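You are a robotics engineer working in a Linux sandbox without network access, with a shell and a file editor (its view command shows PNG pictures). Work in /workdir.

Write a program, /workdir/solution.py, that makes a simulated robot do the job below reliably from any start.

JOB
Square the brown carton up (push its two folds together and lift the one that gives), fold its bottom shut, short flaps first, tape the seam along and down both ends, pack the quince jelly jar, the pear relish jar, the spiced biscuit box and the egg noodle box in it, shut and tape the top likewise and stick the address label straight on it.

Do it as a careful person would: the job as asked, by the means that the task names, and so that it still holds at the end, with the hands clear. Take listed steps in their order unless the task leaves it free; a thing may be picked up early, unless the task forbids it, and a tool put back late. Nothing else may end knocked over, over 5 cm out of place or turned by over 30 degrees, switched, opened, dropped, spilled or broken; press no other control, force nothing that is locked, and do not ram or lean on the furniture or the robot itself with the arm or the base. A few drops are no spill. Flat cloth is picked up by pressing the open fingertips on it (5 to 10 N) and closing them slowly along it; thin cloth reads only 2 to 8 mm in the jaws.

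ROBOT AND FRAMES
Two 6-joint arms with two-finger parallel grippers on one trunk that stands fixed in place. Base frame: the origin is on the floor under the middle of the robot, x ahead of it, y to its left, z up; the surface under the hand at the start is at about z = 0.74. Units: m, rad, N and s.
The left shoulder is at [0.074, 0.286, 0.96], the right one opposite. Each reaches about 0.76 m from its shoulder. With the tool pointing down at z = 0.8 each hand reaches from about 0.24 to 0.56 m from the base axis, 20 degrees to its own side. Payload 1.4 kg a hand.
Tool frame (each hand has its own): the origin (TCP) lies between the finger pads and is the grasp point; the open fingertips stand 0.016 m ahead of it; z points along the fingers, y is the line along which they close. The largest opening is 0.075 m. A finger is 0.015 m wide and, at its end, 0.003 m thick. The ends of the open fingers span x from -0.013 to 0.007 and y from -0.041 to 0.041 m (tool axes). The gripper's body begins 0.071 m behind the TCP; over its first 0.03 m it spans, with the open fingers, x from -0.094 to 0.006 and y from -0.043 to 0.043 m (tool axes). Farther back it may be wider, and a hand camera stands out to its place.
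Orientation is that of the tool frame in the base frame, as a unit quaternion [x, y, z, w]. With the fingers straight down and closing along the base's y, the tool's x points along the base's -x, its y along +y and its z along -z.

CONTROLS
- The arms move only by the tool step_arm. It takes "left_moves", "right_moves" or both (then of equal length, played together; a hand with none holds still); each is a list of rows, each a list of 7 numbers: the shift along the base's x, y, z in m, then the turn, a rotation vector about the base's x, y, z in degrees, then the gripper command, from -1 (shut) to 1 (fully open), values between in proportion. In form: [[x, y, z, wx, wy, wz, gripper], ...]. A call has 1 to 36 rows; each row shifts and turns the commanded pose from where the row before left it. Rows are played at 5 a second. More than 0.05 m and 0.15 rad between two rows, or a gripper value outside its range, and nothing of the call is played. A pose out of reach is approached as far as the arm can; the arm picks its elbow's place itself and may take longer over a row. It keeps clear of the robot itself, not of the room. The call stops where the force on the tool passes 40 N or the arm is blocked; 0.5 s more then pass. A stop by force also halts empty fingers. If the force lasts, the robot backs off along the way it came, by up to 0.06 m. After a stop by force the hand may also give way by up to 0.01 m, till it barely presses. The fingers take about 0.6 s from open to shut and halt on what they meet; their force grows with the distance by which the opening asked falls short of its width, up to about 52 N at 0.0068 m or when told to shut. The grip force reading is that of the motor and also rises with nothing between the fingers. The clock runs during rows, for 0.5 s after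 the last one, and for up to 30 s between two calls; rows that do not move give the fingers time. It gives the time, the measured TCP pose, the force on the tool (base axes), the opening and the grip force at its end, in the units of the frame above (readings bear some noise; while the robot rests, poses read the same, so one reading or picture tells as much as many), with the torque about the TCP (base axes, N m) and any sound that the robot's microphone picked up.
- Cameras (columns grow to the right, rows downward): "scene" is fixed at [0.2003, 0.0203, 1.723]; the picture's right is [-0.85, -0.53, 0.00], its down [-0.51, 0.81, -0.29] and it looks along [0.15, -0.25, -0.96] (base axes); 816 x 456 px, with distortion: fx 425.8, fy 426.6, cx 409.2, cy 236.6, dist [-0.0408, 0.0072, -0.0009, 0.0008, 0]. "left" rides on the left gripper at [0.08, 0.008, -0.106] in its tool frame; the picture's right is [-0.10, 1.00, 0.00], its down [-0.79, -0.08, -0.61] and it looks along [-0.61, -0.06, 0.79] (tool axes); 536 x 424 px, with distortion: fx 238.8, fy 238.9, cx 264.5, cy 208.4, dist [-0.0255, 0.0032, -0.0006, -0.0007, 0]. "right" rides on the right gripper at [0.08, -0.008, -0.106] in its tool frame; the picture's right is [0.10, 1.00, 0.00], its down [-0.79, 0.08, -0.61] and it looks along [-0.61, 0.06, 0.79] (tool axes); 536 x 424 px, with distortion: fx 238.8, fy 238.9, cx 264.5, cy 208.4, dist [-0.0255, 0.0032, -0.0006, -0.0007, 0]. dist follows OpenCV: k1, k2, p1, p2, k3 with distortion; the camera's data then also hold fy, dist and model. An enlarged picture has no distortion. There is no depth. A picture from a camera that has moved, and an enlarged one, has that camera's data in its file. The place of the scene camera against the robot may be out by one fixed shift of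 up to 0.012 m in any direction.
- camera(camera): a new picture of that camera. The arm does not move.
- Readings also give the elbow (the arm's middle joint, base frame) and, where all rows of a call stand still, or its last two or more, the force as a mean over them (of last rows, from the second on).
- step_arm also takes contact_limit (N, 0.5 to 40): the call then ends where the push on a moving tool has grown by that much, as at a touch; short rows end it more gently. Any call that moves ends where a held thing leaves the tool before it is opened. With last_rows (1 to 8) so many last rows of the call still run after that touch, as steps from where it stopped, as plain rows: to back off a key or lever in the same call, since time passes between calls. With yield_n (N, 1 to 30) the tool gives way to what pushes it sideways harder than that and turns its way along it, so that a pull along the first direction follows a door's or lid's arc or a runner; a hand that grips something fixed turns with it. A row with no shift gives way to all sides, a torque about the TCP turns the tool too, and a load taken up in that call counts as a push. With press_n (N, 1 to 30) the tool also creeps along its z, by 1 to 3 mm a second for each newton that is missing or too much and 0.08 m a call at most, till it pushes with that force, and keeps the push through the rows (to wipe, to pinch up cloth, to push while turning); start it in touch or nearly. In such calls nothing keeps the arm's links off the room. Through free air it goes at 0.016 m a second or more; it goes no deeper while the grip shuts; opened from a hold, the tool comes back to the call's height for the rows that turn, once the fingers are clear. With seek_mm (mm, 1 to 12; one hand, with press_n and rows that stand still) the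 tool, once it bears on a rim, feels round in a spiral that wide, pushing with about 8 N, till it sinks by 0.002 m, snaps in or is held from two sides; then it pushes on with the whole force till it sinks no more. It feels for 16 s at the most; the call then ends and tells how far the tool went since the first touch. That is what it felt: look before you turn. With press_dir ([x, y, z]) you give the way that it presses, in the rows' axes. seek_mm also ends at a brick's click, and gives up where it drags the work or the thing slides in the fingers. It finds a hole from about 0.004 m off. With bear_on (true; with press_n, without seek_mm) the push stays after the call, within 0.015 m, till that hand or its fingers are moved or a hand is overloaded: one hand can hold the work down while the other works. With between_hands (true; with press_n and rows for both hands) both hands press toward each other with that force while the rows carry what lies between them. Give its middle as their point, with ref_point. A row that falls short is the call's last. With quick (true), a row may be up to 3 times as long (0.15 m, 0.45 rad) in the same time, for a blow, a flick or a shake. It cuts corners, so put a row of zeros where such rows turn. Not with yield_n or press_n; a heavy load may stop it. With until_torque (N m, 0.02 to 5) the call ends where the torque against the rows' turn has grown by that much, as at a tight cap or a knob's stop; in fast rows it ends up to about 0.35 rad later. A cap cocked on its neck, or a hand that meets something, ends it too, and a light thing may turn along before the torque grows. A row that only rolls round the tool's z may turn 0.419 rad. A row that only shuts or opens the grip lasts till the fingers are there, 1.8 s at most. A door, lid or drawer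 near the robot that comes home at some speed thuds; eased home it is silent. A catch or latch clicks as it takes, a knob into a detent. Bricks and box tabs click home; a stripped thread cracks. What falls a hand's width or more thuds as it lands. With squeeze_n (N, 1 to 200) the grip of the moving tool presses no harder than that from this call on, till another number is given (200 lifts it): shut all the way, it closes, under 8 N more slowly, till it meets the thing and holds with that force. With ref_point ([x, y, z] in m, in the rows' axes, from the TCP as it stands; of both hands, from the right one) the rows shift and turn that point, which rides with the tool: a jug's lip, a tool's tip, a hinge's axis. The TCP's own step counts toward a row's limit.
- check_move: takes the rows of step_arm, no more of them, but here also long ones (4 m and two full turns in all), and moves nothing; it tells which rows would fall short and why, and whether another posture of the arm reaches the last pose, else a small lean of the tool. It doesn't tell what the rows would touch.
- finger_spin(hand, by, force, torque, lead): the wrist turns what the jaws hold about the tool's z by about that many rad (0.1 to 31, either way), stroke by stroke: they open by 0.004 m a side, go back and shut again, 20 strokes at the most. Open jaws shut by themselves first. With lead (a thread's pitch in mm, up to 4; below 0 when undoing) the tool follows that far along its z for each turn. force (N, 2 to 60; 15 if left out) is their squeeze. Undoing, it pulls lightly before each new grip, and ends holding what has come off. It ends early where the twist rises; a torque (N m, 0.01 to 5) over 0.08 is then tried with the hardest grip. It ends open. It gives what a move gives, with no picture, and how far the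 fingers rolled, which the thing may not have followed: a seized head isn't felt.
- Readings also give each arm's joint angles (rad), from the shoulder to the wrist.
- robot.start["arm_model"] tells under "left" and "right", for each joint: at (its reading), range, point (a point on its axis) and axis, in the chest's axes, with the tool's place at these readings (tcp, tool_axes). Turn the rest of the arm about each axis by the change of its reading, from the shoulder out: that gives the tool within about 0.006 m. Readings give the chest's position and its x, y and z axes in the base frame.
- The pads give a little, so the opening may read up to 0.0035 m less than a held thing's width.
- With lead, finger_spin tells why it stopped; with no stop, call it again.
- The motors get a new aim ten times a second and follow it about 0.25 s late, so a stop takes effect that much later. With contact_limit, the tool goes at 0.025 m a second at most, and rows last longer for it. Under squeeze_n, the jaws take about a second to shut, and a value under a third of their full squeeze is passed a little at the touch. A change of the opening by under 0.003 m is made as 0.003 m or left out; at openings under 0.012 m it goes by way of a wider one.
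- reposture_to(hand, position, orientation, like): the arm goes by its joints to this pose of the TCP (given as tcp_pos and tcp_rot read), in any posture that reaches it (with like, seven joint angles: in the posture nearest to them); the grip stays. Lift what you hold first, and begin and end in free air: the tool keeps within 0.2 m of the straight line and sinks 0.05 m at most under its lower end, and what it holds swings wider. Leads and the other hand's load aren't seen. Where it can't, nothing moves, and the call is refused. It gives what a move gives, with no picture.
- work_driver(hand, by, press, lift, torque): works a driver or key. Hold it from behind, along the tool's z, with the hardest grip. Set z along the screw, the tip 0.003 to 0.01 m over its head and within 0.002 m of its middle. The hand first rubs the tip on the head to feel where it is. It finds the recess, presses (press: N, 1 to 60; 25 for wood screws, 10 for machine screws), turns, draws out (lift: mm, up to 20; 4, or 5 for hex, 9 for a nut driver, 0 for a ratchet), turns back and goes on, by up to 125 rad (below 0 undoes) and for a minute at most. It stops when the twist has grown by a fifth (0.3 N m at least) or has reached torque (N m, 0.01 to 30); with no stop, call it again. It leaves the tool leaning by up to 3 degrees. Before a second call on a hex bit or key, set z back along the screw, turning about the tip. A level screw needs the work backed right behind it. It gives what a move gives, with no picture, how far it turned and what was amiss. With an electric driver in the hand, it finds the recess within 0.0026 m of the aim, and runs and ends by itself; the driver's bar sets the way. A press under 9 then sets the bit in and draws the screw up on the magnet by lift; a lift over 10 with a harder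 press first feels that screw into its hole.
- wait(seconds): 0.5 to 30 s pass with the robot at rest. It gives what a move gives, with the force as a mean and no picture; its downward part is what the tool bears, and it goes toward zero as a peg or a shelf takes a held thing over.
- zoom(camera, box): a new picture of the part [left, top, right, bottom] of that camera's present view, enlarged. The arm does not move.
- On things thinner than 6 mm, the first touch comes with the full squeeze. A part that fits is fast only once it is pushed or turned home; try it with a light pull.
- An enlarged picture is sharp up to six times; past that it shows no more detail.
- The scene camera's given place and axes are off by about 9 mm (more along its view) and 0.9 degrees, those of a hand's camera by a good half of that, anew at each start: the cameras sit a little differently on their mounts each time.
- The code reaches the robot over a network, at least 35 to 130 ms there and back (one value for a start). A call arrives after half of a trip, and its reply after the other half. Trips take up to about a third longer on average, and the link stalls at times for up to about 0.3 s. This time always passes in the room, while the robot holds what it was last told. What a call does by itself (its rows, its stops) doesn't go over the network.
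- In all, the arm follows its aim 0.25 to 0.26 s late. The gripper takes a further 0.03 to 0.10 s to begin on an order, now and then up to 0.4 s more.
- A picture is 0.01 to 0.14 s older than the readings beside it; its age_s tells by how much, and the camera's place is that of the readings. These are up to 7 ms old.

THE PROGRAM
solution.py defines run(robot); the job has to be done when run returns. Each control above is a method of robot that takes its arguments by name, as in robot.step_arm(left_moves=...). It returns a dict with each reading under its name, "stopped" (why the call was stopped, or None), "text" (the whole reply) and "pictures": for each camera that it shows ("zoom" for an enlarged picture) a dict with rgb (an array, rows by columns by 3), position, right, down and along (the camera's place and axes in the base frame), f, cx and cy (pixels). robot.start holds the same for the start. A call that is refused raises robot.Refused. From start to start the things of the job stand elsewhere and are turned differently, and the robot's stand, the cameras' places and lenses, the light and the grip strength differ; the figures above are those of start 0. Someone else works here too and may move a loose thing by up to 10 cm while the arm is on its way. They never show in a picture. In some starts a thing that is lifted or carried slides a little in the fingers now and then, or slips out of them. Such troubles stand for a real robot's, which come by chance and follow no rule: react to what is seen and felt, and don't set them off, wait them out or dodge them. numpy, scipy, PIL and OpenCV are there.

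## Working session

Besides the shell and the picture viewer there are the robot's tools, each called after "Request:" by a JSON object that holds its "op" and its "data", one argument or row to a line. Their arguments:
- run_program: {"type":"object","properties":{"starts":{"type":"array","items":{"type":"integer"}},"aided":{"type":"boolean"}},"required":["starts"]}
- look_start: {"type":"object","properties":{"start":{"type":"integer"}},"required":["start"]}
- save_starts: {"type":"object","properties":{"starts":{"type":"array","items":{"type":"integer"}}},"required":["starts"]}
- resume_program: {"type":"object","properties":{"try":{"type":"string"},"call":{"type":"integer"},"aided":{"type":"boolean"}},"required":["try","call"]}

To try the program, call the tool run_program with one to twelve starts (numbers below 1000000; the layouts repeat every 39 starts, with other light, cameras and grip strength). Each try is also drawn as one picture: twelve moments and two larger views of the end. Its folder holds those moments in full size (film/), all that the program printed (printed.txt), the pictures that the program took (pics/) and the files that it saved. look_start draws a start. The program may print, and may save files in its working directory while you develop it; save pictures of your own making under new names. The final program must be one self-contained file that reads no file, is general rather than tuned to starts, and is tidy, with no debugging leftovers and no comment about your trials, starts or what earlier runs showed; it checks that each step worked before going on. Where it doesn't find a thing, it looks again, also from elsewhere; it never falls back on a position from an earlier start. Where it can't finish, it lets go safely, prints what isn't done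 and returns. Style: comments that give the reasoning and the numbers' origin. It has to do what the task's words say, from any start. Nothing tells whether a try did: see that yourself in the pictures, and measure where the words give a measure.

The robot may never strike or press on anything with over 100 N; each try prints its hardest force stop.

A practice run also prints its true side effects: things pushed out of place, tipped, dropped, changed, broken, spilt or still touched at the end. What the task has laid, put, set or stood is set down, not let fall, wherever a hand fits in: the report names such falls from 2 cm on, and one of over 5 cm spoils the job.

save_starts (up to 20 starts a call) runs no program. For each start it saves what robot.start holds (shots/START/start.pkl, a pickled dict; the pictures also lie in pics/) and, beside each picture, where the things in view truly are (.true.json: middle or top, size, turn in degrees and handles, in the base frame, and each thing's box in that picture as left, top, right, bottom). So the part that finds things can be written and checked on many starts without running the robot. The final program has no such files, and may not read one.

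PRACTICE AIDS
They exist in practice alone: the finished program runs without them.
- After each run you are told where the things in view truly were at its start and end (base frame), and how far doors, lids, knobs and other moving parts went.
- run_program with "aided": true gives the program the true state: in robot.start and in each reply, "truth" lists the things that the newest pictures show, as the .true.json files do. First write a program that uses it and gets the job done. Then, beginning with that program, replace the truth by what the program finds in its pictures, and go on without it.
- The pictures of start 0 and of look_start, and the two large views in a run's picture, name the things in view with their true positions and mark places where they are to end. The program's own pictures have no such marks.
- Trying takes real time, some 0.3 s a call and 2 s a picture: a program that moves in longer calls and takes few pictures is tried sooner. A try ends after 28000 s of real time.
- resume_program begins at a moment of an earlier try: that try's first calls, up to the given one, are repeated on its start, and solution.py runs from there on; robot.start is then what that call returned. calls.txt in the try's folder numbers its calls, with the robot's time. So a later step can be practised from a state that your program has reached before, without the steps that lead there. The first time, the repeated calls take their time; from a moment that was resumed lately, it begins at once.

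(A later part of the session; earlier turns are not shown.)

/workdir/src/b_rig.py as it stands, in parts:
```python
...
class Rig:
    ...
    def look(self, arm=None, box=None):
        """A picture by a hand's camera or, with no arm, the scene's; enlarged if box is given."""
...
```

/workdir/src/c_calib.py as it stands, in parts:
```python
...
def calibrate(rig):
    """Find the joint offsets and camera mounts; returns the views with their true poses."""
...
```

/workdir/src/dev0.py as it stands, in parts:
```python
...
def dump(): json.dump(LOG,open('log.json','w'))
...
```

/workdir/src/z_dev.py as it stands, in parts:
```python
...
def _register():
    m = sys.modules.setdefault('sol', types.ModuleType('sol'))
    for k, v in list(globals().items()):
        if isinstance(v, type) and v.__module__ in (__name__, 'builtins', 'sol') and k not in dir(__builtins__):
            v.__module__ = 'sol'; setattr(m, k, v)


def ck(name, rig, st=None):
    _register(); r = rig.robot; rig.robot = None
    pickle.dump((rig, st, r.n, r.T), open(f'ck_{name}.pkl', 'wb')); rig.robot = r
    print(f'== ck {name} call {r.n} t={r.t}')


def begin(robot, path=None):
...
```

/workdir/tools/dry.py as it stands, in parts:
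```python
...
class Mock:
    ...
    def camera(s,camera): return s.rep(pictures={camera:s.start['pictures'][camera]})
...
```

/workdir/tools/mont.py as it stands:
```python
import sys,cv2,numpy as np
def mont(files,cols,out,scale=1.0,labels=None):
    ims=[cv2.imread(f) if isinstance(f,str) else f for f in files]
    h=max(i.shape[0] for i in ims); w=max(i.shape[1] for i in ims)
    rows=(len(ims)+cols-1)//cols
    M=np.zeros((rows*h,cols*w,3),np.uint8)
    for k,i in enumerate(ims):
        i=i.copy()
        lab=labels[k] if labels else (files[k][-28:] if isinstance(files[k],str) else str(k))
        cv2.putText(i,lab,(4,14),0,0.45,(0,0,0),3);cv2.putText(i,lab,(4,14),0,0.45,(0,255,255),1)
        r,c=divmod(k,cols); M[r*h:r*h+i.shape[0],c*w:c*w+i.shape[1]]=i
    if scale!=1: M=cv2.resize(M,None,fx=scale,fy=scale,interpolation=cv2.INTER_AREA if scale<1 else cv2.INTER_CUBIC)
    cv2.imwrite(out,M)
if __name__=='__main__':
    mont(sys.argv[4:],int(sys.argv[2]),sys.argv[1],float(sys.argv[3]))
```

```bash
cd /workdir; cat tools/lay.py; python3 tools/lay.py | cut -c1-200
```

```text
exec(open('/workdir/tools/lib.py').read())
def things(n):
    T={}
    for f in glob.glob(f'/workdir/shots/{n}/pics/*.true.json'):
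        for x in json.load(open(f))['things']:
            nm=x['name'].replace('brown carton ','')
            if nm=='parts board' and x['centre'][1]<-0.28: nm='gun board'
            T[nm]=x
    return T
def layout(n):
    T=things(n); o={}
    for nm,sg,d in (('front bottom flap',-1,(0,-0.0505)),('back bottom flap',1,(0.135,-0.0505)),('front top flap',1,(0,0.0505)),('back top flap',-1,(0.135,0.0505))):
        if nm in T:
            e=sg*unit(T[nm]['axis'])*1.0; e[2]=0; e=unit(e)
            if nm in('back bottom flap',): e=unit(T[nm]['axis'])
            if nm=='front top flap': e=unit(T[nm]['axis'])
            if nm=='back top flap': e=-unit(T[nm]['axis'])
            a=cross(Z,e); p=np.array(T[nm]['pivot'])-d[0]*e-d[1]*a; p[2]=0.742; o['K']=Pose(p,np.column_stack([e,a,Z])); break
    for k,nm in (('B','parts board'),('G','blue tape gun'),('GB','gun board'),('card','leaflet'),('lab','address label'),('feed','label feeder')):
        if nm in T: o[k]=Pose(T[nm]['centre'],rot(Z,T[nm]['yaw']))
    o['T']=T
    return o
if __name__=='__main__':
  for n in range(39):
    o=layout(n); f=lambda k: '%5.2f %5.2f %4.0f'%(*o[k].p[:2],heading(o[k].R[:,0])) if k in o else ' '*16
    s=o['K']@vec(0,-0.119,0); A=o['K']@vec(-0.097,0,0)
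    print('%2d K %s | B %s | G %s | card %s | strip %.2f gapA %.3f'%(n,f('K'),f('B'),f('G'),f('card'),norm(s[:2]-(0.06,0.3)),abs((o['B'].inv()@A)[0])-0.105 if 'B' in o else 9))
 0 K  0.40 -0.23  -84 | B  0.43  0.03  -88 | G                  | card                  | strip 0.59 gapA 0.056
 1 K  0.46 -0.08  -85 | B  0.48  0.19  -95 | G                  | card                  | strip 0.48 gapA 0.067
 2 K  0.50 -0.27  -90 | B  0.53  0.00 -100 | G                  | card                  | strip 0.65 gapA 0.068
 3 K  0.42 -0.21  -83 | B  0.44  0.05  -90 | G                  | card                  | strip 0.58 gapA 0.064
 4 K  0.44 -0.07 -109 | B  0.43  0.19  -91 | G                  | card                  | strip 0.43 gapA 0.070
 5 K  0.48 -0.12  -84 | B                  | G                  | card                  | strip 0.53 gapA 9.000
 6 K  0.50 -0.15  -93 | B  0.53  0.10   99 | G                  | card                  | strip 0.54 gapA 0.039
 7 K  0.42 -0.12  -84 | B  0.44  0.14  -88 | G                  | card                  | strip 0.50 gapA 0.059
 8 K  0.52 -0.21  -67 | B  0.50  0.04  -89 | G                  | card                  | strip 0.66 gapA 0.060
 9 K  0.48 -0.17 -112 | B  0.49  0.09  -86 | G                  | card                  | strip 0.52 gapA 0.060
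10 K  0.47 -0.05  -87 | B  0.50  0.17  -89 | G                  | card                  | strip 0.46 gapA 0.020
11 K  0.35 -0.29  -67 | B                  | G                  | card                  | strip 0.67 gapA 9.000
12 K  0.48 -0.07 -101 | B  0.44  0.17  -93 | G                  | card                  | strip 0.46 gapA 0.031
13 K  0.51 -0.11 -105 | B  0.48  0.13  -86 | G                  | card                  | strip 0.51 gapA 0.047
14 K  0.51 -0.12  -90 | B  0.54  0.12  -94 | G                  | card                  | strip 0.53 gapA 0.039
15 K  0.44 -0.27  -87 | B  0.50 -0.03  -92 | G  0.47 -0.59   11 | card                  | strip 0.63 gapA 0.040
16 K  0.53 -0.26  -81 | B  0.53 -0.03  -90 | G                  | card                  | strip 0.67 gapA 0.024
17 K  0.52 -0.12 -103 | B  0.53  0.12  -93 | G                  | card                  | strip 0.52 gapA 0.038
18 K  0.37 -0.12  -95 | B  0.38  0.12  -92 | G                  | card                  | strip 0.45 gapA 0.034
19 K  0.45 -0.13  -84 | B  0.50  0.13  -90 | G                  | card                  | strip 0.52 gapA 0.056
20 K  0.46 -0.12  -88 | B  0.44  0.14  -83 | G                  | card                  | strip 0.50 gapA 0.051
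21 K  0.40 -0.10  -85 | B  0.43  0.14  -86 | G                  | card                  | strip 0.46 gapA 0.032
22 K  0.47 -0.23 -109 | B  0.48  0.03  -91 | G                  | card                  | strip 0.57 gapA 0.054
23 K  0.35 -0.28  -76 | B  0.39 -0.02  -89 | G                  | card                  | strip 0.63 gapA 0.055
24 K  0.46 -0.26  -85 | B  0.49 -0.03  -93 | G                  | card                  | strip 0.64 gapA 0.030
25 K  0.44 -0.10  -92 | B                  | G                  | card                  | strip 0.48 gapA 9.000
26 K  0.44 -0.21 -101 | B  0.44  0.03  -91 | G                  | card                  | strip 0.55 gapA 0.036
27 K  0.49 -0.21 -110 | B  0.49  0.04  -86 | G  0.48 -0.58   14 | card                  | strip 0.57 gapA 0.064
28 K  0.47 -0.17 -115 | B  0.49  0.08  -95 | G  0.47 -0.55  -11 | card                  | strip 0.52 gapA 0.054
29 K  0.49 -0.18  -95 | B  0.48  0.08  -90 | G                  | card                  | strip 0.56 gapA 0.056
30 K  0.46 -0.20 -115 | B  0.50  0.04  -91 | G                  | card                  | strip 0.54 gapA 0.044
31 K  0.46 -0.05 -122 | B  0.48  0.20  -96 | G                  | card                  | strip 0.41 gapA 0.062
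32 K  0.41 -0.12  -83 | B  0.43  0.13  -93 | G                  | card                  | strip 0.49 gapA 0.049
33 K  0.40 -0.21 -103 | B  0.45  0.04  -87 | G                  | card                  | strip 0.53 gapA 0.044
34 K  0.46 -0.09  -97 | B  0.49  0.20  -88 | G                  | card                  | strip 0.47 gapA 0.081
35 K  0.44 -0.06  -77 | B  0.43  0.18  -89 | G                  | card                  | strip 0.47 gapA 0.034
36 K  0.41 -0.17  -89 | B                  | G                  | card                  | strip 0.52 gapA 9.000
37 K  0.40 -0.08  -98 | B  0.44  0.20  -91 | G                  | card                  | strip 0.43 gapA 0.079
38 K  0.38 -0.24  -63 | B  0.44  0.02  -98 | G                  | card                  | strip 0.63 gapA 0.077
```

Request:
{"op": "resume_program", "data": {
  "try": "runs/034_start28",
  "call": 302,
  "aided": true
}}

```text
start 28: the program ran to its end; ended at 653 s after 68 calls; force stops 0; side effects: none; picture: runs/039_start28/film.png
truly, at the start (base frame, m): quince jelly jar middle [0.365, 0.137, 0.782], turned -95.0 degrees; brown carton inside top [0.434, -0.153, 0.811], turned -115.0 degrees; pear relish jar middle [0.358, 0.042, 0.782], turned -95.0 degrees; spiced biscuit box middle [0.45, 0.135, 0.776], turned -95.0 degrees; egg noodle box middle [0.442, 0.025, 0.781], turned -95.0 degrees; address label middle [0.566, 0.073, 0.823], turned -95.0 degrees; brown carton back bottom flap middle [0.342, -0.259, 0.75], turned to 0.0 degrees (shut 90.0, open 0.0); brown carton back wall middle [0.419, -0.294, 0.75], turned to 178.0 degrees (shut 90.0, open 0.0); brown carton front bottom flap middle [0.398, -0.136, 0.742], turned to 0.0 degrees (shut 90.0, open 0.0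); brown carton left bottom flap middle [0.413, -0.113, 0.748], turned to 0.0 degrees (shut 90.0, open 0.0); brown carton left wall middle [0.486, -0.146, 0.748], turned to 2.0 degrees (shut 90.0, open 0.0); brown carton back top flap middle [0.496, -0.33, 0.75], turned to 0.0 degrees (shut 90.0, open 0.0); brown carton front top flap middle [0.552, -0.207, 0.742], turned to 0.0 degrees (shut 90.0, open 0.0); brown carton left top flap middle [0.56, -0.18, 0.748], turned to 0.0 degrees (shut 90.0, open 0.0); blue tape gun middle [0.475, -0.551, 0.777], turned -11.0 degrees; parts board middle [0.491, 0.079, 0.744], turned -95.0 degrees
truly, at the end (base frame, m): brown carton middle [0.38, -0.181, 0.859], turned -101.0 degrees; quince jelly jar middle [0.366, 0.141, 0.782], turned -95.0 degrees; brown carton inside top [0.448, -0.195, 0.904], turned -101.0 degrees; pear relish jar middle [0.358, 0.045, 0.782], turned -95.0 degrees; spiced biscuit box middle [0.451, 0.137, 0.776], turned -95.0 degrees; egg noodle box middle [0.442, 0.028, 0.781], turned -95.0 degrees; address label middle [0.566, 0.076, 0.823], turned -95.0 degrees; brown carton front bottom flap middle [0.413, -0.188, 0.917], turned to 78.1 degrees (shut 90.0, open 0.0); brown carton back bottom flap middle [0.484, -0.195, 0.917], turned to 77.8 degrees (shut 90.0, open 0.0); brown carton right bottom flap middle [0.435, -0.253, 0.906], turned to 89.3 degrees (shut 90.0, open 0.0); brown carton left bottom flap middle [0.462, -0.13, 0.906], turned to 89.3 degrees (shut 90.0, open 0.0); brown carton back wall middle [0.517, -0.202, 0.859], turned to 87.5 degrees (shut 90.0, open 0.0); brown carton right wall middle [0.431, -0.287, 0.859], turned to 92.5 degrees (shut 90.0, open 0.0); brown carton left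 wall middle [0.467, -0.096, 0.859], turned to 92.5 degrees (shut 90.0, open 0.0); brown carton front top flap middle [0.379, -0.181, 0.774], turned to -1.3 degrees (shut 90.0, open 0.0); brown carton back top flap middle [0.516, -0.201, 0.774], turned to 1.5 degrees (shut 90.0, open 0.0)
truly, parts that move: brown carton back bottom flap turns from 90 (shut) to 0 (open) degrees: 0 at the start, 0 to 90 on the way, 77.8 at the end; brown carton back wall turns from 90 (shut) to 0 (open) degrees: 178 at the start, 87.4 to 178 on the way, 87.5 at the end; brown carton front bottom flap turns from 90 (shut) to 0 (open) degrees: 0 at the start, 0 to 90.3 on the way, 78.1 at the end; brown carton left bottom flap turns from 90 (shut) to 0 (open) degrees: 0 at the start, 0 to 90 on the way, 89.3 at the end; brown carton left wall turns from 90 (shut) to 0 (open) degrees: 2 at the start, 2 to 92.6 on the way, 92.5 at the end; brown carton back top flap turns from 90 (shut) to 0 (open) degrees: 0 at the start, 0 to 1.5 on the way, 1.5 at the end; brown carton front top flap turns from 90 (shut) to 0 (open) degrees: 0 at the start, -1.5 to 1.8 on the way, -1.3 at the end; brown carton left top flap turns from 90 (shut) to 0 (open) degrees: 0 at the start, 0 to 0 on the way, 0 at the end
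 [333] th=60 want=[0.13  0.005 0.04 ] roller=[0.1278 0.0093 0.0468] F=[ 0.5 -0.2 -1.5] FL=[0.  0.3 0.3]
 [334] th=60 want=[-0.03   0.005  0.025] roller=[-0.0337  0.0052  0.026 ] F=[ 1.   0.6 -1.8] FL=[0.  0.3 0.3]
stick [335] th=60 want=[-0.068  0.005  0.007] roller=[-0.0675  0.0081  0.0176] F=[ 0.4  0.8 -9.9] FL=[0.  0.3 0.3]
D [336] th=70 want=[-0.068  0.005  0.014] roller=[-0.0736  0.008   0.0217] F=[ 0.4  0.9 -3. ] FL=[-0.   0.3  0.2]
D [337] th=90 want=[-0.13   0.005  0.012] roller=[-0.1363  0.0089  0.0225] F=[-0.   0.4 -1.8] FL=[-0.   0.3  0.2]
D [338] th=105 want=[-0.135  0.005  0.008] roller=[-0.1394  0.0085  0.0183] F=[-0.7  1.  -2.2] FL=[-0.   0.3  0.2]
D [339] th=115 want=[-0.135  0.005  0.004] roller=[-0.1402  0.008   0.0166] F=[-1.   1.4 -1.9] FL=[-0.   0.2  0.2]
D [340] th=115 want=[-0.135  0.005 -0.003] roller=[-0.1414  0.0097  0.0104] F=[-0.3  0.5 -1.4] FL=[-0.   0.2  0.2]
D [341] th=115 want=[-0.135  0.005 -0.01 ] roller=[-0.1405  0.0086  0.0006] F=[ 0.1  0.1 -0.9] FL=[-0.   0.2  0.2]
D [342] th=115 want=[-0.135  0.005 -0.017] roller=[-0.1434  0.0124  0.0026] F=[-1.   1.4 -2.5] FL=[-0.   0.2  0.2]
D [343] th=115 want=[-0.16   0.005 -0.017] roller=[-0.1695  0.0127  0.0034] F=[-1.7  1.7 -3.4] FL=[-0.1  0.2  0.2]
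D [344] C=[0.3577, -0.1599, 0.859] yaw=-91.25 tilt=90 bbf=78 bw=87 fbf=78 lbf=89 ltf=0 lw=93 rbf=89 rw=93
back [345] th=100 want=[0.2   0.005 0.05 ] roller=[0.204  0.0078 0.054 ] F=[-0.4 -0.1 -1. ] FL=[-0.1  0.2  0.2]
back [346] C=[0.3577, -0.1599, 0.859] yaw=-91.25 tilt=90 bbf=78 bw=87 fbf=78 lbf=89 rbf=89 rw=93
gun at {'centre': [0.4315, -0.5827, 0.777], 'yaw': 34.75, 'tilt': 0, 'foot_top_z': [0.748, 0.806], 'handles': [[0.364, -0.6502, 0.777]]} [ 0.4285 -0.5796  0.777 ]
== ck gundown call 353 t=629.5
press r F=[-0.2  0.2 -8. ] err=[-1.  1.  6.] [360] C=[0.3577, -0.1599, 0.859] yaw=-91.25 tilt=90 bbf=80 bw=87 fbf=80 ftf=0 lbf=89 ltf=0 lw=93 rbf=89 rw=93
roll45 r F=[ 0.1 -0.2 -5.5] err=[-0. -0. -4.] [362] C=[0.3566, -0.1619, 0.859] yaw=-90.25 tilt=90 bbf=89 bw=87 fbf=89 ftf=1 lbf=90 ltf=0 lw=93 rbf=90 rw=93
rollback r F=[  0.5  -0.3 -11. ] err=[-8.  2. -5.] [365] C=[0.3659, -0.1521, 0.859] yaw=-100.25 tilt=90 bbf=81 bw=88 fbf=90 ftf=-2 lbf=90 ltf=0 lw=92 rbf=90 rw=92
drag r F=[ 0.3 -2.4 -3.5] err=[-4. -1. -4.] [368] C=[0.372, -0.1923, 0.859] yaw=-102.25 tilt=90 bbf=80 bw=88 fbf=90 ftf=-1 lbf=90 ltf=0 lw=92 rbf=90 rw=92
end [370] C=[0.371, -0.1932, 0.859] yaw=-102.25 tilt=90 bbf=78 bw=88 fbf=78 ftf=-1 lbf=89 ltf=0 lw=92 rbf=89 rw=92
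```

```bash
cd /workdir/runs/039_start28; ls | tr '\n' ' '; head -48 printed.txt | cut -c1-150
```

```text
calls.txt ck_gundown.pkl film film.png k313_A.jpg k344_D.jpg k346_back.jpg k370_end.jpg log.pkl pics printed.txt solution.py  [303] th=100 want=[0.14  0.005 0.04 ] roller=[0.1426 0.0127 0.0517] F=[-0.3 -0.4 -1.2] FL=[ 0.  -0.3 -8.1]
 [304] th=60 want=[0.068 0.005 0.025] roller=[0.0665 0.0061 0.0268] F=[ 0.4 -0.4 -0.6] FL=[-0.5 -0.4 -7.9]
   [305] SOUND heard: rip
stick [305] th=60 want=[0.045 0.005 0.007] roller=[0.0497 0.0034 0.0061] F=[ 0.  -0.3 -6.7] FL=[-0.5 -0.3 -7.8]
   [306] SOUND heard: rip
A [306] th=70 want=[0.045 0.005 0.014] roller=[0.0428 0.0111 0.0226] F=[ 0.  -2.3 -0. ] FL=[-0.5 -0.4 -7.8]
A [307] th=100 want=[0.015 0.005 0.014] roller=[0.0109 0.0129 0.0287] F=[-0.1  0.3 -1.6] FL=[-0.5 -0.4 -7.8]
A [308] th=115 want=[0.01  0.005 0.012] roller=[0.0079 0.0117 0.0243] F=[-0.8  1.  -2. ] FL=[-0.5 -0.4 -7.8]
A [309] th=125 want=[0.01  0.005 0.012] roller=[0.0103 0.0094 0.0217] F=[-2.6  2.9 -3. ] FL=[-0.5 -0.4 -7.8]
A [310] th=132 want=[0.01  0.005 0.012] roller=[0.0098 0.0095 0.0211] F=[-2.8  2.4 -3. ] FL=[-0.5 -0.4 -7.8]
A [311] th=139 want=[0.01  0.005 0.013] roller=[0.0107 0.009  0.0227] F=[-2.7  2.  -2.3] FL=[-0.5 -0.4 -7.8]
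A [312] th=139 want=[-0.005  0.005  0.013] roller=[-0.0028  0.0129  0.0291] F=[-4.3  3.2 -3.5] FL=[-0.5 -0.4 -7.8]
A [313] C=[0.3557, -0.1609, 0.859] yaw=-91.25 tilt=90 bbf=90 bw=87 fbf=90 lbf=90 ltf=0 lw=93 rbf=90 rw=93
Loff [317] C=[0.3567, -0.1599, 0.859] yaw=-91.25 tilt=90 bbf=85 bw=87 fbf=88 ftf=2 lbf=90 lw=93 rbf=90 rw=93
 [318] th=60 want=[0.03  0.005 0.025] roller=[0.0277 0.0056 0.0256] F=[ 0.5 -0.5 -0.1] FL=[-0.1  0.2 -0.3]
stick [319] th=60 want=[0.02  0.005 0.007] roller=[0.0214 0.0118 0.0193] F=[ 0.  -0.1 -9.1] FL=[-0.   0.2  0.1]
B [320] th=60 want=[0.02  0.005 0.05 ] roller=[0.0165 0.0072 0.053 ] F=[ 0.7  0.1 -1.7] FL=[-0.   0.2  0.1]
B [321] th=60 want=[0.02  0.005 0.08 ] roller=[0.0172 0.0067 0.0826] F=[ 0.7  0.1 -1.8] FL=[-0.   0.2  0.1]
   [322] SOUND heard: snap
B [322] th=60 want=[0.02  0.005 0.11 ] roller=[0.0177 0.0071 0.1134] F=[ 0.6  0.1 -1.9] FL=[-0.   0.2  0.1]
  CUT B (0.02, 0.11) 60
 [323] th=60 want=[0.    0.005 0.025] roller=[-0.003   0.0069  0.0305] F=[ 0.7  0.9 -1.8] FL=[-0.   0.2  0.1]
stick [324] th=60 want=[-0.015  0.005  0.007] roller=[-0.0128  0.0109  0.0188] F=[-0.2 -0.8 -9. ] FL=[-0.   0.2  0.1]
C [325] th=60 want=[-0.015  0.005  0.016] roller=[-0.0131  0.0086  0.0217] F=[ 0.1 -0.6 -2.9] FL=[-0.   0.2  0.1]
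C [326] th=60 want=[0.015 0.005 0.016] roller=[0.0107 0.0093 0.0242] F=[ 0.8  0.9 -2.7] FL=[-0.   0.2  0.1]
C [327] th=60 want=[0.04  0.005 0.016] roller=[0.0375 0.0094 0.0242] F=[ 0.5 -0.2 -1.8] FL=[-0.   0.2  0.1]
C [328] th=40 want=[0.04  0.005 0.016] roller=[0.0378 0.0083 0.0235] F=[ 1.6  0.6 -3. ] FL=[-0.   0.2  0.1]
C [329] th=20 want=[0.04  0.005 0.016] roller=[0.0407 0.0038 0.0228] F=[ 2.   1.1 -2.1] FL=[0.  0.3 0.3]
C [330] th=20 want=[0.07  0.005 0.016] roller=[0.0719 0.0052 0.024 ] F=[ 1.   0.3 -1.7] FL=[0.  0.3 0.3]
C [331] th=20 want=[0.12  0.005 0.016] roller=[0.119  0.0034 0.0188] F=[ 1.9  1.4 -1.2] FL=[0.  0.3 0.3]
C [332] th=50 want=[ 0.13   0.005 -0.02 ] roller=[ 0.1269  0.0086 -0.0142] F=[ 1.5  1.2 -2.6] FL=[0.  0.3 0.3]
 [333] th=60 want=[0.13  0.005 0.04 ] roller=[0.1278 0.0093 0.0468] F=[ 0.5 -0.2 -1.5] FL=[0.  0.3 0.3]
 [334] th=60 want=[-0.03   0.005  0.025] roller=[-0.0337  0.0052  0.026 ] F=[ 1.   0.6 -1.8] FL=[0.  0.3 0.3]
stick [335] th=60 want=[-0.068  0.005  0.007] roller=[-0.0675  0.0081  0.0176] F=[ 0.4  0.8 -9.9] FL=[0.  0.3 0.3]
D [336] th=70 want=[-0.068  0.005  0.014] roller=[-0.0736  0.008   0.0217] F=[ 0.4  0.9 -3. ] FL=[-0.   0.3  0.2]
D [337] th=90 want=[-0.13   0.005  0.012] roller=[-0.1363  0.0089  0.0225] F=[-0.   0.4 -1.8] FL=[-0.   0.3  0.2]
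D [338] th=105 want=[-0.135  0.005  0.008] roller=[-0.1394  0.0085  0.0183] F=[-0.7  1.  -2.2] FL=[-0.   0.3  0.2]
D [339] th=115 want=[-0.135  0.005  0.004] roller=[-0.1402  0.008   0.0166] F=[-1.   1.4 -1.9] FL=[-0.   0.2  0.2]
D [340] th=115 want=[-0.135  0.005 -0.003] roller=[-0.1414  0.0097  0.0104] F=[-0.3  0.5 -1.4] FL=[-0.   0.2  0.2]
D [341] th=115 want=[-0.135  0.005 -0.01 ] roller=[-0.1405  0.0086  0.0006] F=[ 0.1  0.1 -0.9] FL=[-0.   0.2  0.2]
D [342] th=115 want=[-0.135  0.005 -0.017] roller=[-0.1434  0.0124  0.0026] F=[-1.   1.4 -2.5] FL=[-0.   0.2  0.2]
D [343] th=115 want=[-0.16   0.005 -0.017] roller=[-0.1695  0.0127  0.0034] F=[-1.7  1.7 -3.4] FL=[-0.1  0.2  0.2]
D [344] C=[0.3577, -0.1599, 0.859] yaw=-91.25 tilt=90 bbf=78 bw=87 fbf=78 lbf=89 ltf=0 lw=93 rbf=89 rw=93
back [345] th=100 want=[0.2   0.005 0.05 ] roller=[0.204  0.0078 0.054 ] F=[-0.4 -0.1 -1. ] FL=[-0.1  0.2  0.2]
back [346] C=[0.3577, -0.1599, 0.859] yaw=-91.25 tilt=90 bbf=78 bw=87 fbf=78 lbf=89 rbf=89 rw=93
gun at {'centre': [0.4315, -0.5827, 0.777], 'yaw': 34.75, 'tilt': 0, 'foot_top_z': [0.748, 0.806], 'handles': [[0.364, -0.6502, 0.777]]} [ 0.4285 -0.5
== ck gundown call 353 t=629.5
press r F=[-0.2  0.2 -8. ] err=[-1.  1.  6.] [360] C=[0.3577, -0.1599, 0.859] yaw=-91.25 tilt=90 bbf=80 bw=87 fbf=80 ftf=0 lbf=89 ltf=0 lw=93 rbf=89 r
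```

```bash
cd /workdir; python3 tools/mont.py view/m.png 2 0.7 runs/039_start28/k*.jpg
```

```text
(no output)
```

View /workdir/view/m.png

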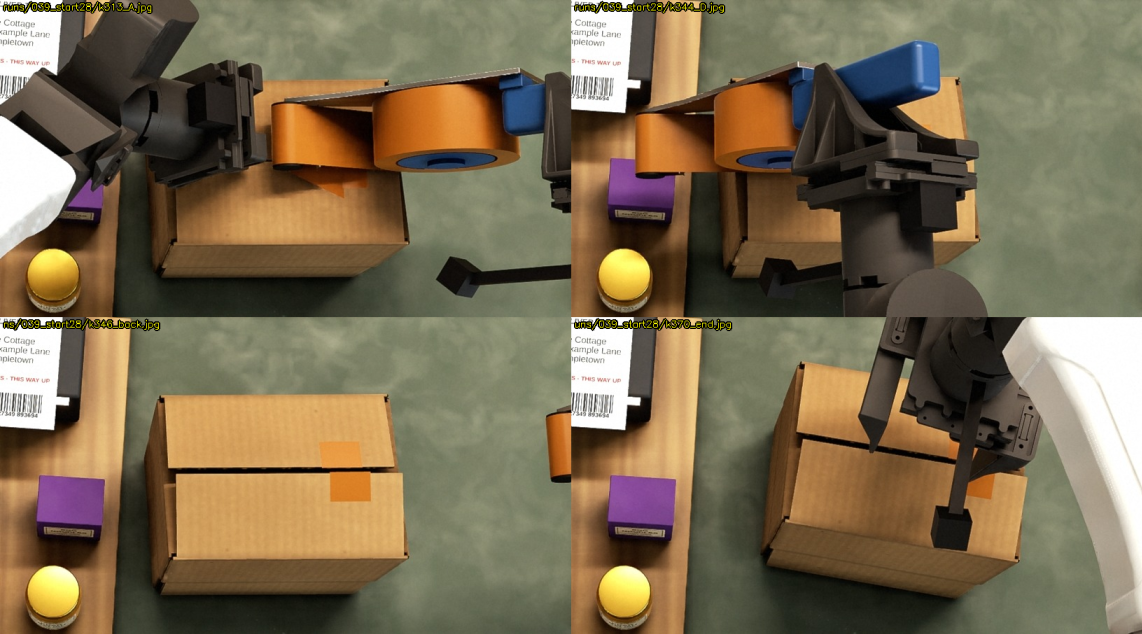

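```bash
cd /workdir; for r in 035 036 037 038; do echo == $r; grep -B2 -A1 snap runs/${r}_start28/printed.txt | cut -c1-120; done; echo; grep -n "rip" runs/038_start28/printed.txt | tr '\n' ' ' | cut -c1-600; grep -E "want" runs/038_start28/printed.txt | cut -c1-100 | tail -22; ls view | tr '\n' ' '; ls runs/*/k*gun* runs/017*/k* 2>/dev/null | head
```

```text
== 035
up [308] th=125 want=[0.1085 0.003  0.    ] roller=[ 0.0696 -0.0174  0.0165] F=[-1.5  0.3 -0.8] FL=[-0.3 -0.2 -7.9]
up [310] C=[0.3521, -0.1408, 0.859] yaw=-93.25 tilt=90 bbf=90 bw=88 fbf=90 lbf=90 ltf=0 lw=92 rbf=90 rw=92
   [311] SOUND heard: rip, snap
edge [311] th=71.0 want=[0.0985 0.003  0.012 ] roller=[ 0.1067 -0.031  -0.0309] F=[ 0.1 -0.8 -0.5] FL=[-0.5 -0.4 -7.8]
== 036
== 037
top [335] C=[0.3479, -0.0137, 0.889] yaw=-100.25 tilt=88 bbf=80 btf=-0 bw=87 fbf=65 lbf=89 lw=93 rbf=89 rtf=0 rw=93
== ck top call 335 t=587.7
   [336] SOUND heard: snap, rip, thud, thud
over [336] th=-10 want=[-0.1145  0.005  -0.01  ] roller=[-0.1236 -0.0094  0.0612] F=[ -8.8   0.8 -11.8] FL=[0.4 0.  9.9]
== 038
tilt [361] th=60 want=[-0.1435  0.005  -0.05  ] roller=[-0.1462  0.0053 -0.0493] F=[ 0.6 -0.2 -0.7] FL=[-0.1  0.3 -0. ]
tilt [362] C=[0.3536, -0.1659, 0.859] yaw=-95.25 tilt=90 bbf=90 bw=87 fbf=90 lbf=90 ltf=0 lw=93 rbf=90
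   [363] SOUND heard: snap
away [363] th=100 want=[0.25  0.005 0.1  ] roller=[0.2548 0.0075 0.1026] F=[-0.6  0.5 -2. ] FL=[-0.1  0.3  0.2]

10:   [315] SOUND heard: rip 15:   [319] SOUND heard: rip 26:   [331] SOUND heard: rip 28:   [332] SOUND heard: rip 30:   [337] SOUND heard: rip, rip, rip 
top 0 [326] th=60 want=[0.085 0.005 0.009] roller=[0.0823 0.0084 0.0118] F=[-0.3 -2.1  1.1] FL=[ -0.
top 0 [327] th=60 want=[0.085 0.005 0.009] roller=[0.081  0.0066 0.0063] F=[-0.  -2.   0.5] FL=[ -0.
top 1 [328] th=60 want=[0.085 0.005 0.009] roller=[0.0827 0.0062 0.005 ] F=[-0.4 -2.8  0.5] FL=[ -0.
top 2 [329] th=60 want=[0.085 0.005 0.009] roller=[0.0827 0.0064 0.0054] F=[-0.4 -2.8 -0.2] FL=[ -0.
top 3 [330] th=60 want=[0.085 0.005 0.009] roller=[0.0826 0.0064 0.0055] F=[-0.4 -2.7 -1.2] FL=[ -0.
top 4 [331] th=60 want=[0.085 0.005 0.009] roller=[0.0819 0.0065 0.0055] F=[-0.2 -2.4 -2.4] FL=[ -0.
top [332] th=60 want=[0.045 0.005 0.009] roller=[0.0556 0.0002 0.0059] F=[-0.7 -1.2 -6.7] FL=[ -0.6 
top [337] th=20 want=[-0.088  0.005  0.009] roller=[-0.0896  0.0036  0.0058] F=[ 0.7  0.2 -5.5] FL=[
over [339] th=-10 want=[-0.1145  0.005  -0.01  ] roller=[-0.1132  0.0016 -0.0069] F=[ 0.2  0.  -0.1]
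down [344] th=-10 want=[-0.1105  0.005  -0.012 ] roller=[-0.1101  0.0051 -0.0153] F=[ 0.2 -0.2 -0.2]
down [346] th=-10 want=[-0.1065  0.005  -0.02  ] roller=[-0.1084  0.0055 -0.0208] F=[ 0.7 -0.1 -0.3]
down [348] th=-10 want=[-0.1025  0.005  -0.03  ] roller=[-0.1049  0.0054 -0.028 ] F=[ 0.7 -0.1 -0.3]
down [350] th=-10 want=[-0.0985  0.005  -0.04  ] roller=[-0.1001  0.0054 -0.0363] F=[ 0.6 -0.2 -0.3]
down [352] th=-10 want=[-0.0945  0.005  -0.05  ] roller=[-0.0959  0.0054 -0.0488] F=[ 0.6 -0.2 -0.1]
off [355] th=0 want=[-0.1165  0.005  -0.05  ] roller=[-0.1153  0.0042 -0.0557] F=[ 0.6 -0.1 -0.1] FL
tilt [356] th=10 want=[-0.1205  0.005  -0.05  ] roller=[-0.1211  0.0043 -0.0527] F=[ 0.9  0.1 -0.2] 
tilt [357] th=20 want=[-0.1245  0.005  -0.05  ] roller=[-0.1257  0.0046 -0.051 ] F=[ 0.7 -0.  -0.1] 
tilt [358] th=30 want=[-0.1285  0.005  -0.05  ] roller=[-0.1297  0.0042 -0.0516] F=[ 0.9  0.1 -0.3] 
tilt [359] th=40 want=[-0.1325  0.005  -0.05  ] roller=[-0.1323  0.0048 -0.051 ] F=[ 1.1  0.1 -1.5] 
tilt [360] th=50 want=[-0.1385  0.005  -0.05  ] roller=[-0.14    0.0058 -0.0501] F=[ 0.6 -0.4 -0.4] 
tilt [361] th=60 want=[-0.1435  0.005  -0.05  ] roller=[-0.1462  0.0053 -0.0493] F=[ 0.6 -0.2 -0.7] 
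away [363] th=100 want=[0.25  0.005 0.1  ] roller=[0.2548 0.0075 0.1026] F=[-0.6  0.5 -2. ] FL=[-0.1
a.jpg b.jpg full.pkl m.png runs/017_start28/k041_sil.jpg
runs/017_start28/k046_sil.jpg
runs/017_start28/k051_sil.jpg
runs/017_start28/k056_sil.jpg
runs/017_start28/k061_sil.jpg
runs/017_start28/k066_sil.jpg
runs/017_start28/k077_gun.jpg
runs/017_start28/k077_gun.jpg
runs/017_start28/k086_gun.jpg
runs/017_start28/k086_gun.jpg
```

```bash
cd /workdir; python3 tools/mont.py view/m.png 2 0.75 runs/017_start28/k077_gun.jpg runs/017_start28/k086_gun.jpg; ls runs/017_start28 runs/036_start28 runs/038_start28 | tr '\n' ' '
```

```text
runs/017_start28: calls.txt ck_gun.pkl film film.png k041_sil.jpg k046_sil.jpg k051_sil.jpg k056_sil.jpg k061_sil.jpg k066_sil.jpg k077_gun.jpg k086_gun.jpg k095_gun.jpg k115_head.jpg pics printed.txt sil.pkl solution.py  runs/036_start28: calls.txt ck_top.pkl film film.png k309_press.jpg k313_L.jpg k314_top1.jpg k317_Loff.jpg k318_L.jpg k321_top.jpg k323_top.jpg k325_top.jpg k327_top.jpg k329_tilt.jpg k331_tilt.jpg k333_tilt.jpg k335_tilt.jpg k338_lift.jpg k340_lift.jpg log.pkl pics printed.txt solution.py  runs/038_start28: calls.txt ck_top.pkl film film.png k316_touch.jpg k338_top.jpg k343_over.jpg k354_down.jpg k362_tilt.jpg k364_away.jpg k366_L.jpg log.pkl pics printed.txt solution.py 
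```

View /workdir/view/m.png

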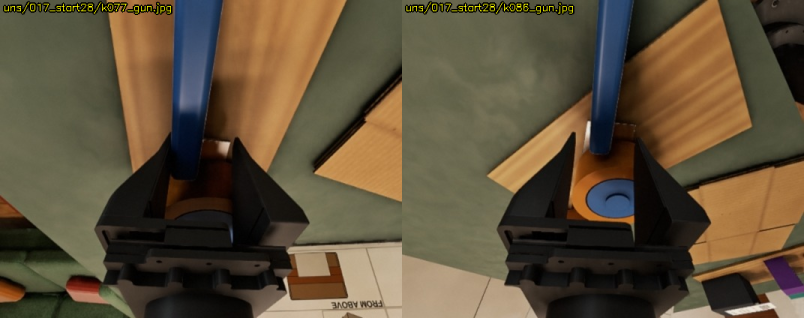

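```bash
cd /workdir; python3 tools/mont.py view/m.png 2 0.7 runs/017_start28/k115_head.jpg runs/017_start28/k095_gun.jpg runs/036_start28/k335_tilt.jpg runs/036_start28/k340_lift.jpg runs/038_start28/k362_tilt.jpg runs/038_start28/k364_away.jpg
```

```text
(no output)
```

View /workdir/view/m.png

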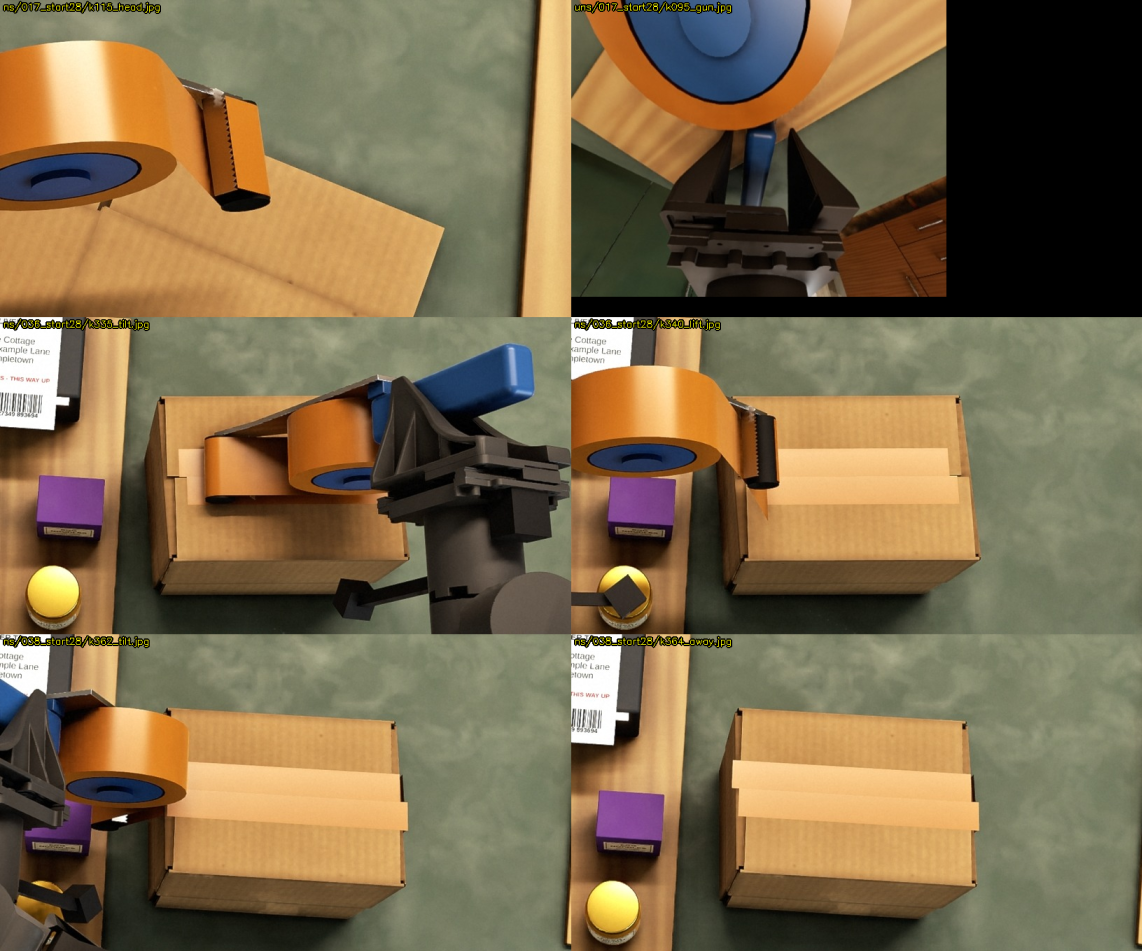

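```bash
cd /workdir
ls runs/016_start28/pics | head -30 | tr '\n' ' '; cat tools/lib.py tools/dry.py mk.sh; python3 -c "
import json;d=json.load(open('shots/28/pics/000_scene.true.json'));print(json.dumps(d)[:3000])"
```

```text
000_left.json 000_left.png 000_right.json 000_right.png 000_scene.json 000_scene.png 002_scene.json 002_scene.png 004_left.json 004_left.png 007_left.json 007_left.png 009_left.json 009_left.png 012_left.json 012_left.png 014_left.json 014_left.png 017_left.json 017_left.png 019_left.json 019_left.png 022_left.json 022_left.png 026_right.json 026_right.png 028_right.json 028_right.png 031_right.json 031_right.png import glob,sys,pickle,json,time,os
for _f in sorted(glob.glob('/workdir/src/[a-y]_*.py')): exec(compile(open(_f).read(),_f,'exec'))
np.set_printoptions(precision=4,suppress=True,linewidth=170)
import types
_m=sys.modules.setdefault('sol',types.ModuleType('sol')); _m.__getattr__=lambda k,_g=globals(): _g[k] if k in _g else type(k,(),{})
def loadpic(path):
    j=json.load(open(path+'.json')); j['rgb']=cv2.imread(path+'.png')[...,::-1]; return j
def loadck(p): return pickle.load(open('/workdir/runs/'+p,'rb'))
def calview(rig,path,start):
    """View of a saved picture with its calibrated pose (unloaded hand)."""
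    v=View(loadpic(path)); nm=path.split('_')[-1]
    if norm(v.pose.p-rig.scene.p)<0.01: v.pose=rig.scene_error@v.pose; return v
    for arm in rig.arms:
        if nm not in (arm.name,'zoom'): continue
        m0=Pose(start[arm.name+'_tcp_pos'],Rotation.from_quat(start[arm.name+'_tcp_rot']).as_matrix()).inv()@View(start['pictures'][arm.name]).pose
        q=inverse(arm.side,v.pose@m0.inv()); v.pose=forward(arm.side,q+arm.offset+FLEX*own_weight(arm.side,q))@arm.mount; v.arm=arm; return v
def draw(v,pts,col=(255,0,0),s=1,img=None):
    for u in v.project(np.array(pts)).reshape(-1,2):
        if abs(u).max()<5000: cv2.drawMarker(v.rgb if img is None else img,(int(round((u[0]+.5)*s-.5)),int(round((u[1]+.5)*s-.5))),col,cv2.MARKER_CROSS,9,1)
"""dry.py [start] : run solution.py against a kinematic mock (catches typos and reach errors)"""
import sys,pickle,runpy,os,copy,re,json,glob,numpy as np
exec(open('/workdir/tools/lib.py').read())
class Mock:
    class Refused(Exception): pass
    def __init__(s,n,ck):
        s.start=pickle.load(open(f'/workdir/shots/{n}/start.pkl','rb')); s.t=0; s.rows=0
        T={}
        for f in glob.glob(f'/workdir/shots/{n}/pics/*.true.json'):
            for x in json.load(open(f))['things']: T[x['name']]=x
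        s.truth=s.start['truth']=list(T.values())
        s.pose={h:Pose(s.start[h+'_tcp_pos'],Rotation.from_quat(s.start[h+'_tcp_rot']).as_matrix()) for h in('left','right')}; s.g={'left':1,'right':1}
        if ck:
            import types; m=sys.modules.setdefault('sol',types.ModuleType('sol')); m.__getattr__=lambda k: globals().get(k) or type(k,(),{})
            rig,_,_,T=pickle.load(open('/workdir/runs/'+ck,'rb')); del sys.modules['sol']
            s.pose={a.name:a.aim for a in rig.arms}; s.start['time_s']=s.t=1
            s.truth=s.start['truth']=list(T.values())
    def rep(s,**k):
        r=dict(s.start); r.update(stopped=None,text='',time_s=round(s.t,1),truth=s.truth)
        for h,sd in(('left',-1),('right',1)):
            q=inverse(sd,s.pose[h]); r[h+'_joint angles']=np.insert(q,2,0).tolist(); r[h+'_tcp_pos']=s.pose[h].p.tolist(); r[h+'_tcp_rot']=Rotation.from_matrix(s.pose[h].R).as_quat().tolist(); r[h+'_gripper_width']=(s.g[h]+1)*0.0375
        r.update(k); return r
    def step_arm(s,**kw):
        for h in('left','right'):
            for r in kw.get(h+'_moves',[]):
                assert norm(r[:3])<=0.05 and norm(np.radians(r[3:6]))<=0.15 and abs(r[6])<=1
                s.pose[h]=Pose(s.pose[h].p+r[:3],turn(np.radians(r[3:6]))@s.pose[h].R); s.g[h]=r[6]
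        s.t+=0.5+0.2*max(len(kw.get(h+'_moves',[])) for h in('left','right')); return s.rep()
    def wait(s,seconds): s.t+=seconds; return s.rep()
    def check_move(s,**kw): return s.rep(text='every row is in reach')
    def camera(s,camera): return s.rep(pictures={camera:s.start['pictures'][camera]})
    def zoom(s,camera,box): return s.rep(pictures={'zoom':s.start['pictures'][camera]})
src=open('/workdir/solution.py').read()
m=re.findall(r"begin\(robot, *'([^']+)'",src); ck=m[-1] if m else None
n=int(re.search(r'start(\d+)',ck).group(1))%39 if ck else int(sys.argv[1])
os.makedirs('/tmp/dry',exist_ok=True); os.chdir('/tmp/dry')
g=runpy.run_path('/workdir/solution.py'); mk=Mock(n,ck); G=g['run'].__globals__; G['DRY']=True
if not ck:
    def nocal(rig):
        rig.play({arm: G['joint_line'](arm.side, arm.goal, G['PARKED']) for arm in rig.arms}); return []
    G['calibrate']=nocal
import io,contextlib
buf=io.StringIO()
try:
    with contextlib.redirect_stdout(buf if '-v' not in sys.argv else sys.stdout): g['run'](mk)
    print('dry run ok, robot time',round(mk.t))
except Exception:
    import traceback; print(buf.getvalue()[-600:]); print(traceback.format_exc()[-900:])
#!/bin/bash
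# mk.sh exp/file.py : library + dev harness + experiment -> solution.py
cd /workdir; cat src/[a-y]_*.py src/z_dev.py "$@" > solution.py; python3 -m py_compile solution.py && echo built
{"time_s": 0.0, "things": [{"name": "quince jelly jar", "centre": [0.365, 0.137, 0.782], "size": [0.051, 0.051, 0.068], "yaw": -95.0, "tilt": 0, "foot_top_z": [0.748, 0.816], "box": [338, 269, 370, 303]}, {"name": "brown carton inside", "top": [0.434, -0.153, 0.811], "size": [0.178, 0.123], "yaw": -115.0}, {"name": "pear relish jar", "centre": [0.358, 0.042, 0.782], "size": [0.051, 0.051, 0.068], "yaw": -95.0, "tilt": 0, "foot_top_z": [0.748, 0.816], "box": [394, 273, 423, 307]}, {"name": "spiced biscuit box", "centre": [0.45, 0.135, 0.776], "size": [0.075, 0.048, 0.056], "yaw": -95.0, "tilt": 0, "foot_top_z": [0.748, 0.804], "box": [333, 222, 378, 257]}, {"name": "egg noodle box", "centre": [0.442, 0.025, 0.781], "size": [0.06, 0.044, 0.066], "yaw": -95.0, "tilt": 0, "foot_top_z": [0.748, 0.814], "box": [399, 225, 435, 260]}, {"name": "address label", "centre": [0.566, 0.073, 0.823], "size": [0.076, 0.114, 0.0], "yaw": -95.0, "tilt": 0, "foot_top_z": [0.822, 0.824], "box": [366, 139, 413, 202]}, {"name": "brown carton back bottom flap", "centre": [0.342, -0.259, 0.75], "handles": [[0.305, -0.276, 0.75]], "moves": "turns", "axis": [-0.42, -0.91, 0.0], "pivot": [0.373, -0.273, 0.75], "now": 0.0, "shut_open": [90.0, 0.0], "box": [520, 262, 626, 337]}, {"name": "brown carton back wall", "centre": [0.419, -0.294, 0.75], "moves": "turns", "axis": [-0.91, 0.42, 0.0], "pivot": [0.379, -0.381, 0.748], "now": 178.0, "shut_open": [90.0, 0.0], "box": [531, 213, 647, 299]}, {"name": "brown carton front bottom flap", "centre": [0.398, -0.136, 0.742], "handles": [[0.387, -0.097, 0.742]], "moves": "turns",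 "axis": [0.42, 0.91, 0.0], "pivot": [0.429, -0.15, 0.742], "now": 0.0, "shut_open": [90.0, 0.0], "box": [452, 261, 545, 308]}, {"name": "brown carton left bottom flap", "centre": [0.413, -0.113, 0.748], "handles": [[0.38, -0.121, 0.749]], "moves": "turns", "axis": [-0.42, -0.91, 0.03], "pivot": [0.444, -0.127, 0.748], "now": 0.0, "shut_open": [90.0, 0.0], "box": [453, 232, 531, 292]}, {"name": "brown carton left wall", "centre": [0.486, -0.146, 0.748], "moves": "turns", "axis": [-0.91, 0.42, 0.0], "pivot": [0.458, -0.208, 0.749], "now": 2.0, "shut_open": [90.0, 0.0], "box": [465, 188, 551, 260]}, {"name": "brown carton back top flap", "centre": [0.496, -0.33, 0.75], "handles": [[0.52, -0.34, 0.75]], "moves": "turns", "axis": [0.42, 0.91, 0.0], "pivot": [0.465, -0.315, 0.75], "now": 0.0, "shut_open": [90.0, 0.0], "box": [554, 182, 578, 224]}, {"name": "brown carton front top flap", "centre": [0.552, -0.207, 0.742], "handles": [[0.576, -0.218, 0.742]], "moves": "turns", "axis": [-0.42, -0.91, 0.0], "pivot": [0.521, -0.193, 0.742], "now": 0.0, "shut_open": [90.0, 0.0], "box": [499, 156, 565, 213]}, {"name": "brown carton left top flap", "centre": [0.56, -0.18, 0.748], "handles": [[0.584, -0.191, 0.748]], "moves": "turns", "axis": [0.42, 0.91, -0.03], "pivot": [0.529, -0.166, 0.748], "now": 0.0, "shut_open": [90.0, 0.0], "box": [485, 158, 562, 213]}, {"name": "bl
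```

```bash
cd /workdir; cat > exp/e27.py <<'E'
def run(robot):
    t0=time.time(); rig,_=begin(robot); views=calibrate(rig); Z2=[]
    for box in ((200,90,560,370),(380,90,740,370),(520,40,816,330)): Z2.append(rig.look(None,box))
    for v in views+Z2: v.arm=v.arm and v.arm.name
    T=[x for x in PX.r.camera(camera='scene')['truth']]
    _register(); pickle.dump((views,Z2,T),open('views.pkl','wb')); PX.n+=1; ck('cal',rig); print('real',time.strftime('%H:%M:%S',time.gmtime(t0)),time.strftime('%H:%M:%S'))
E
./mk.sh exp/e27.py
```

```text
built
```

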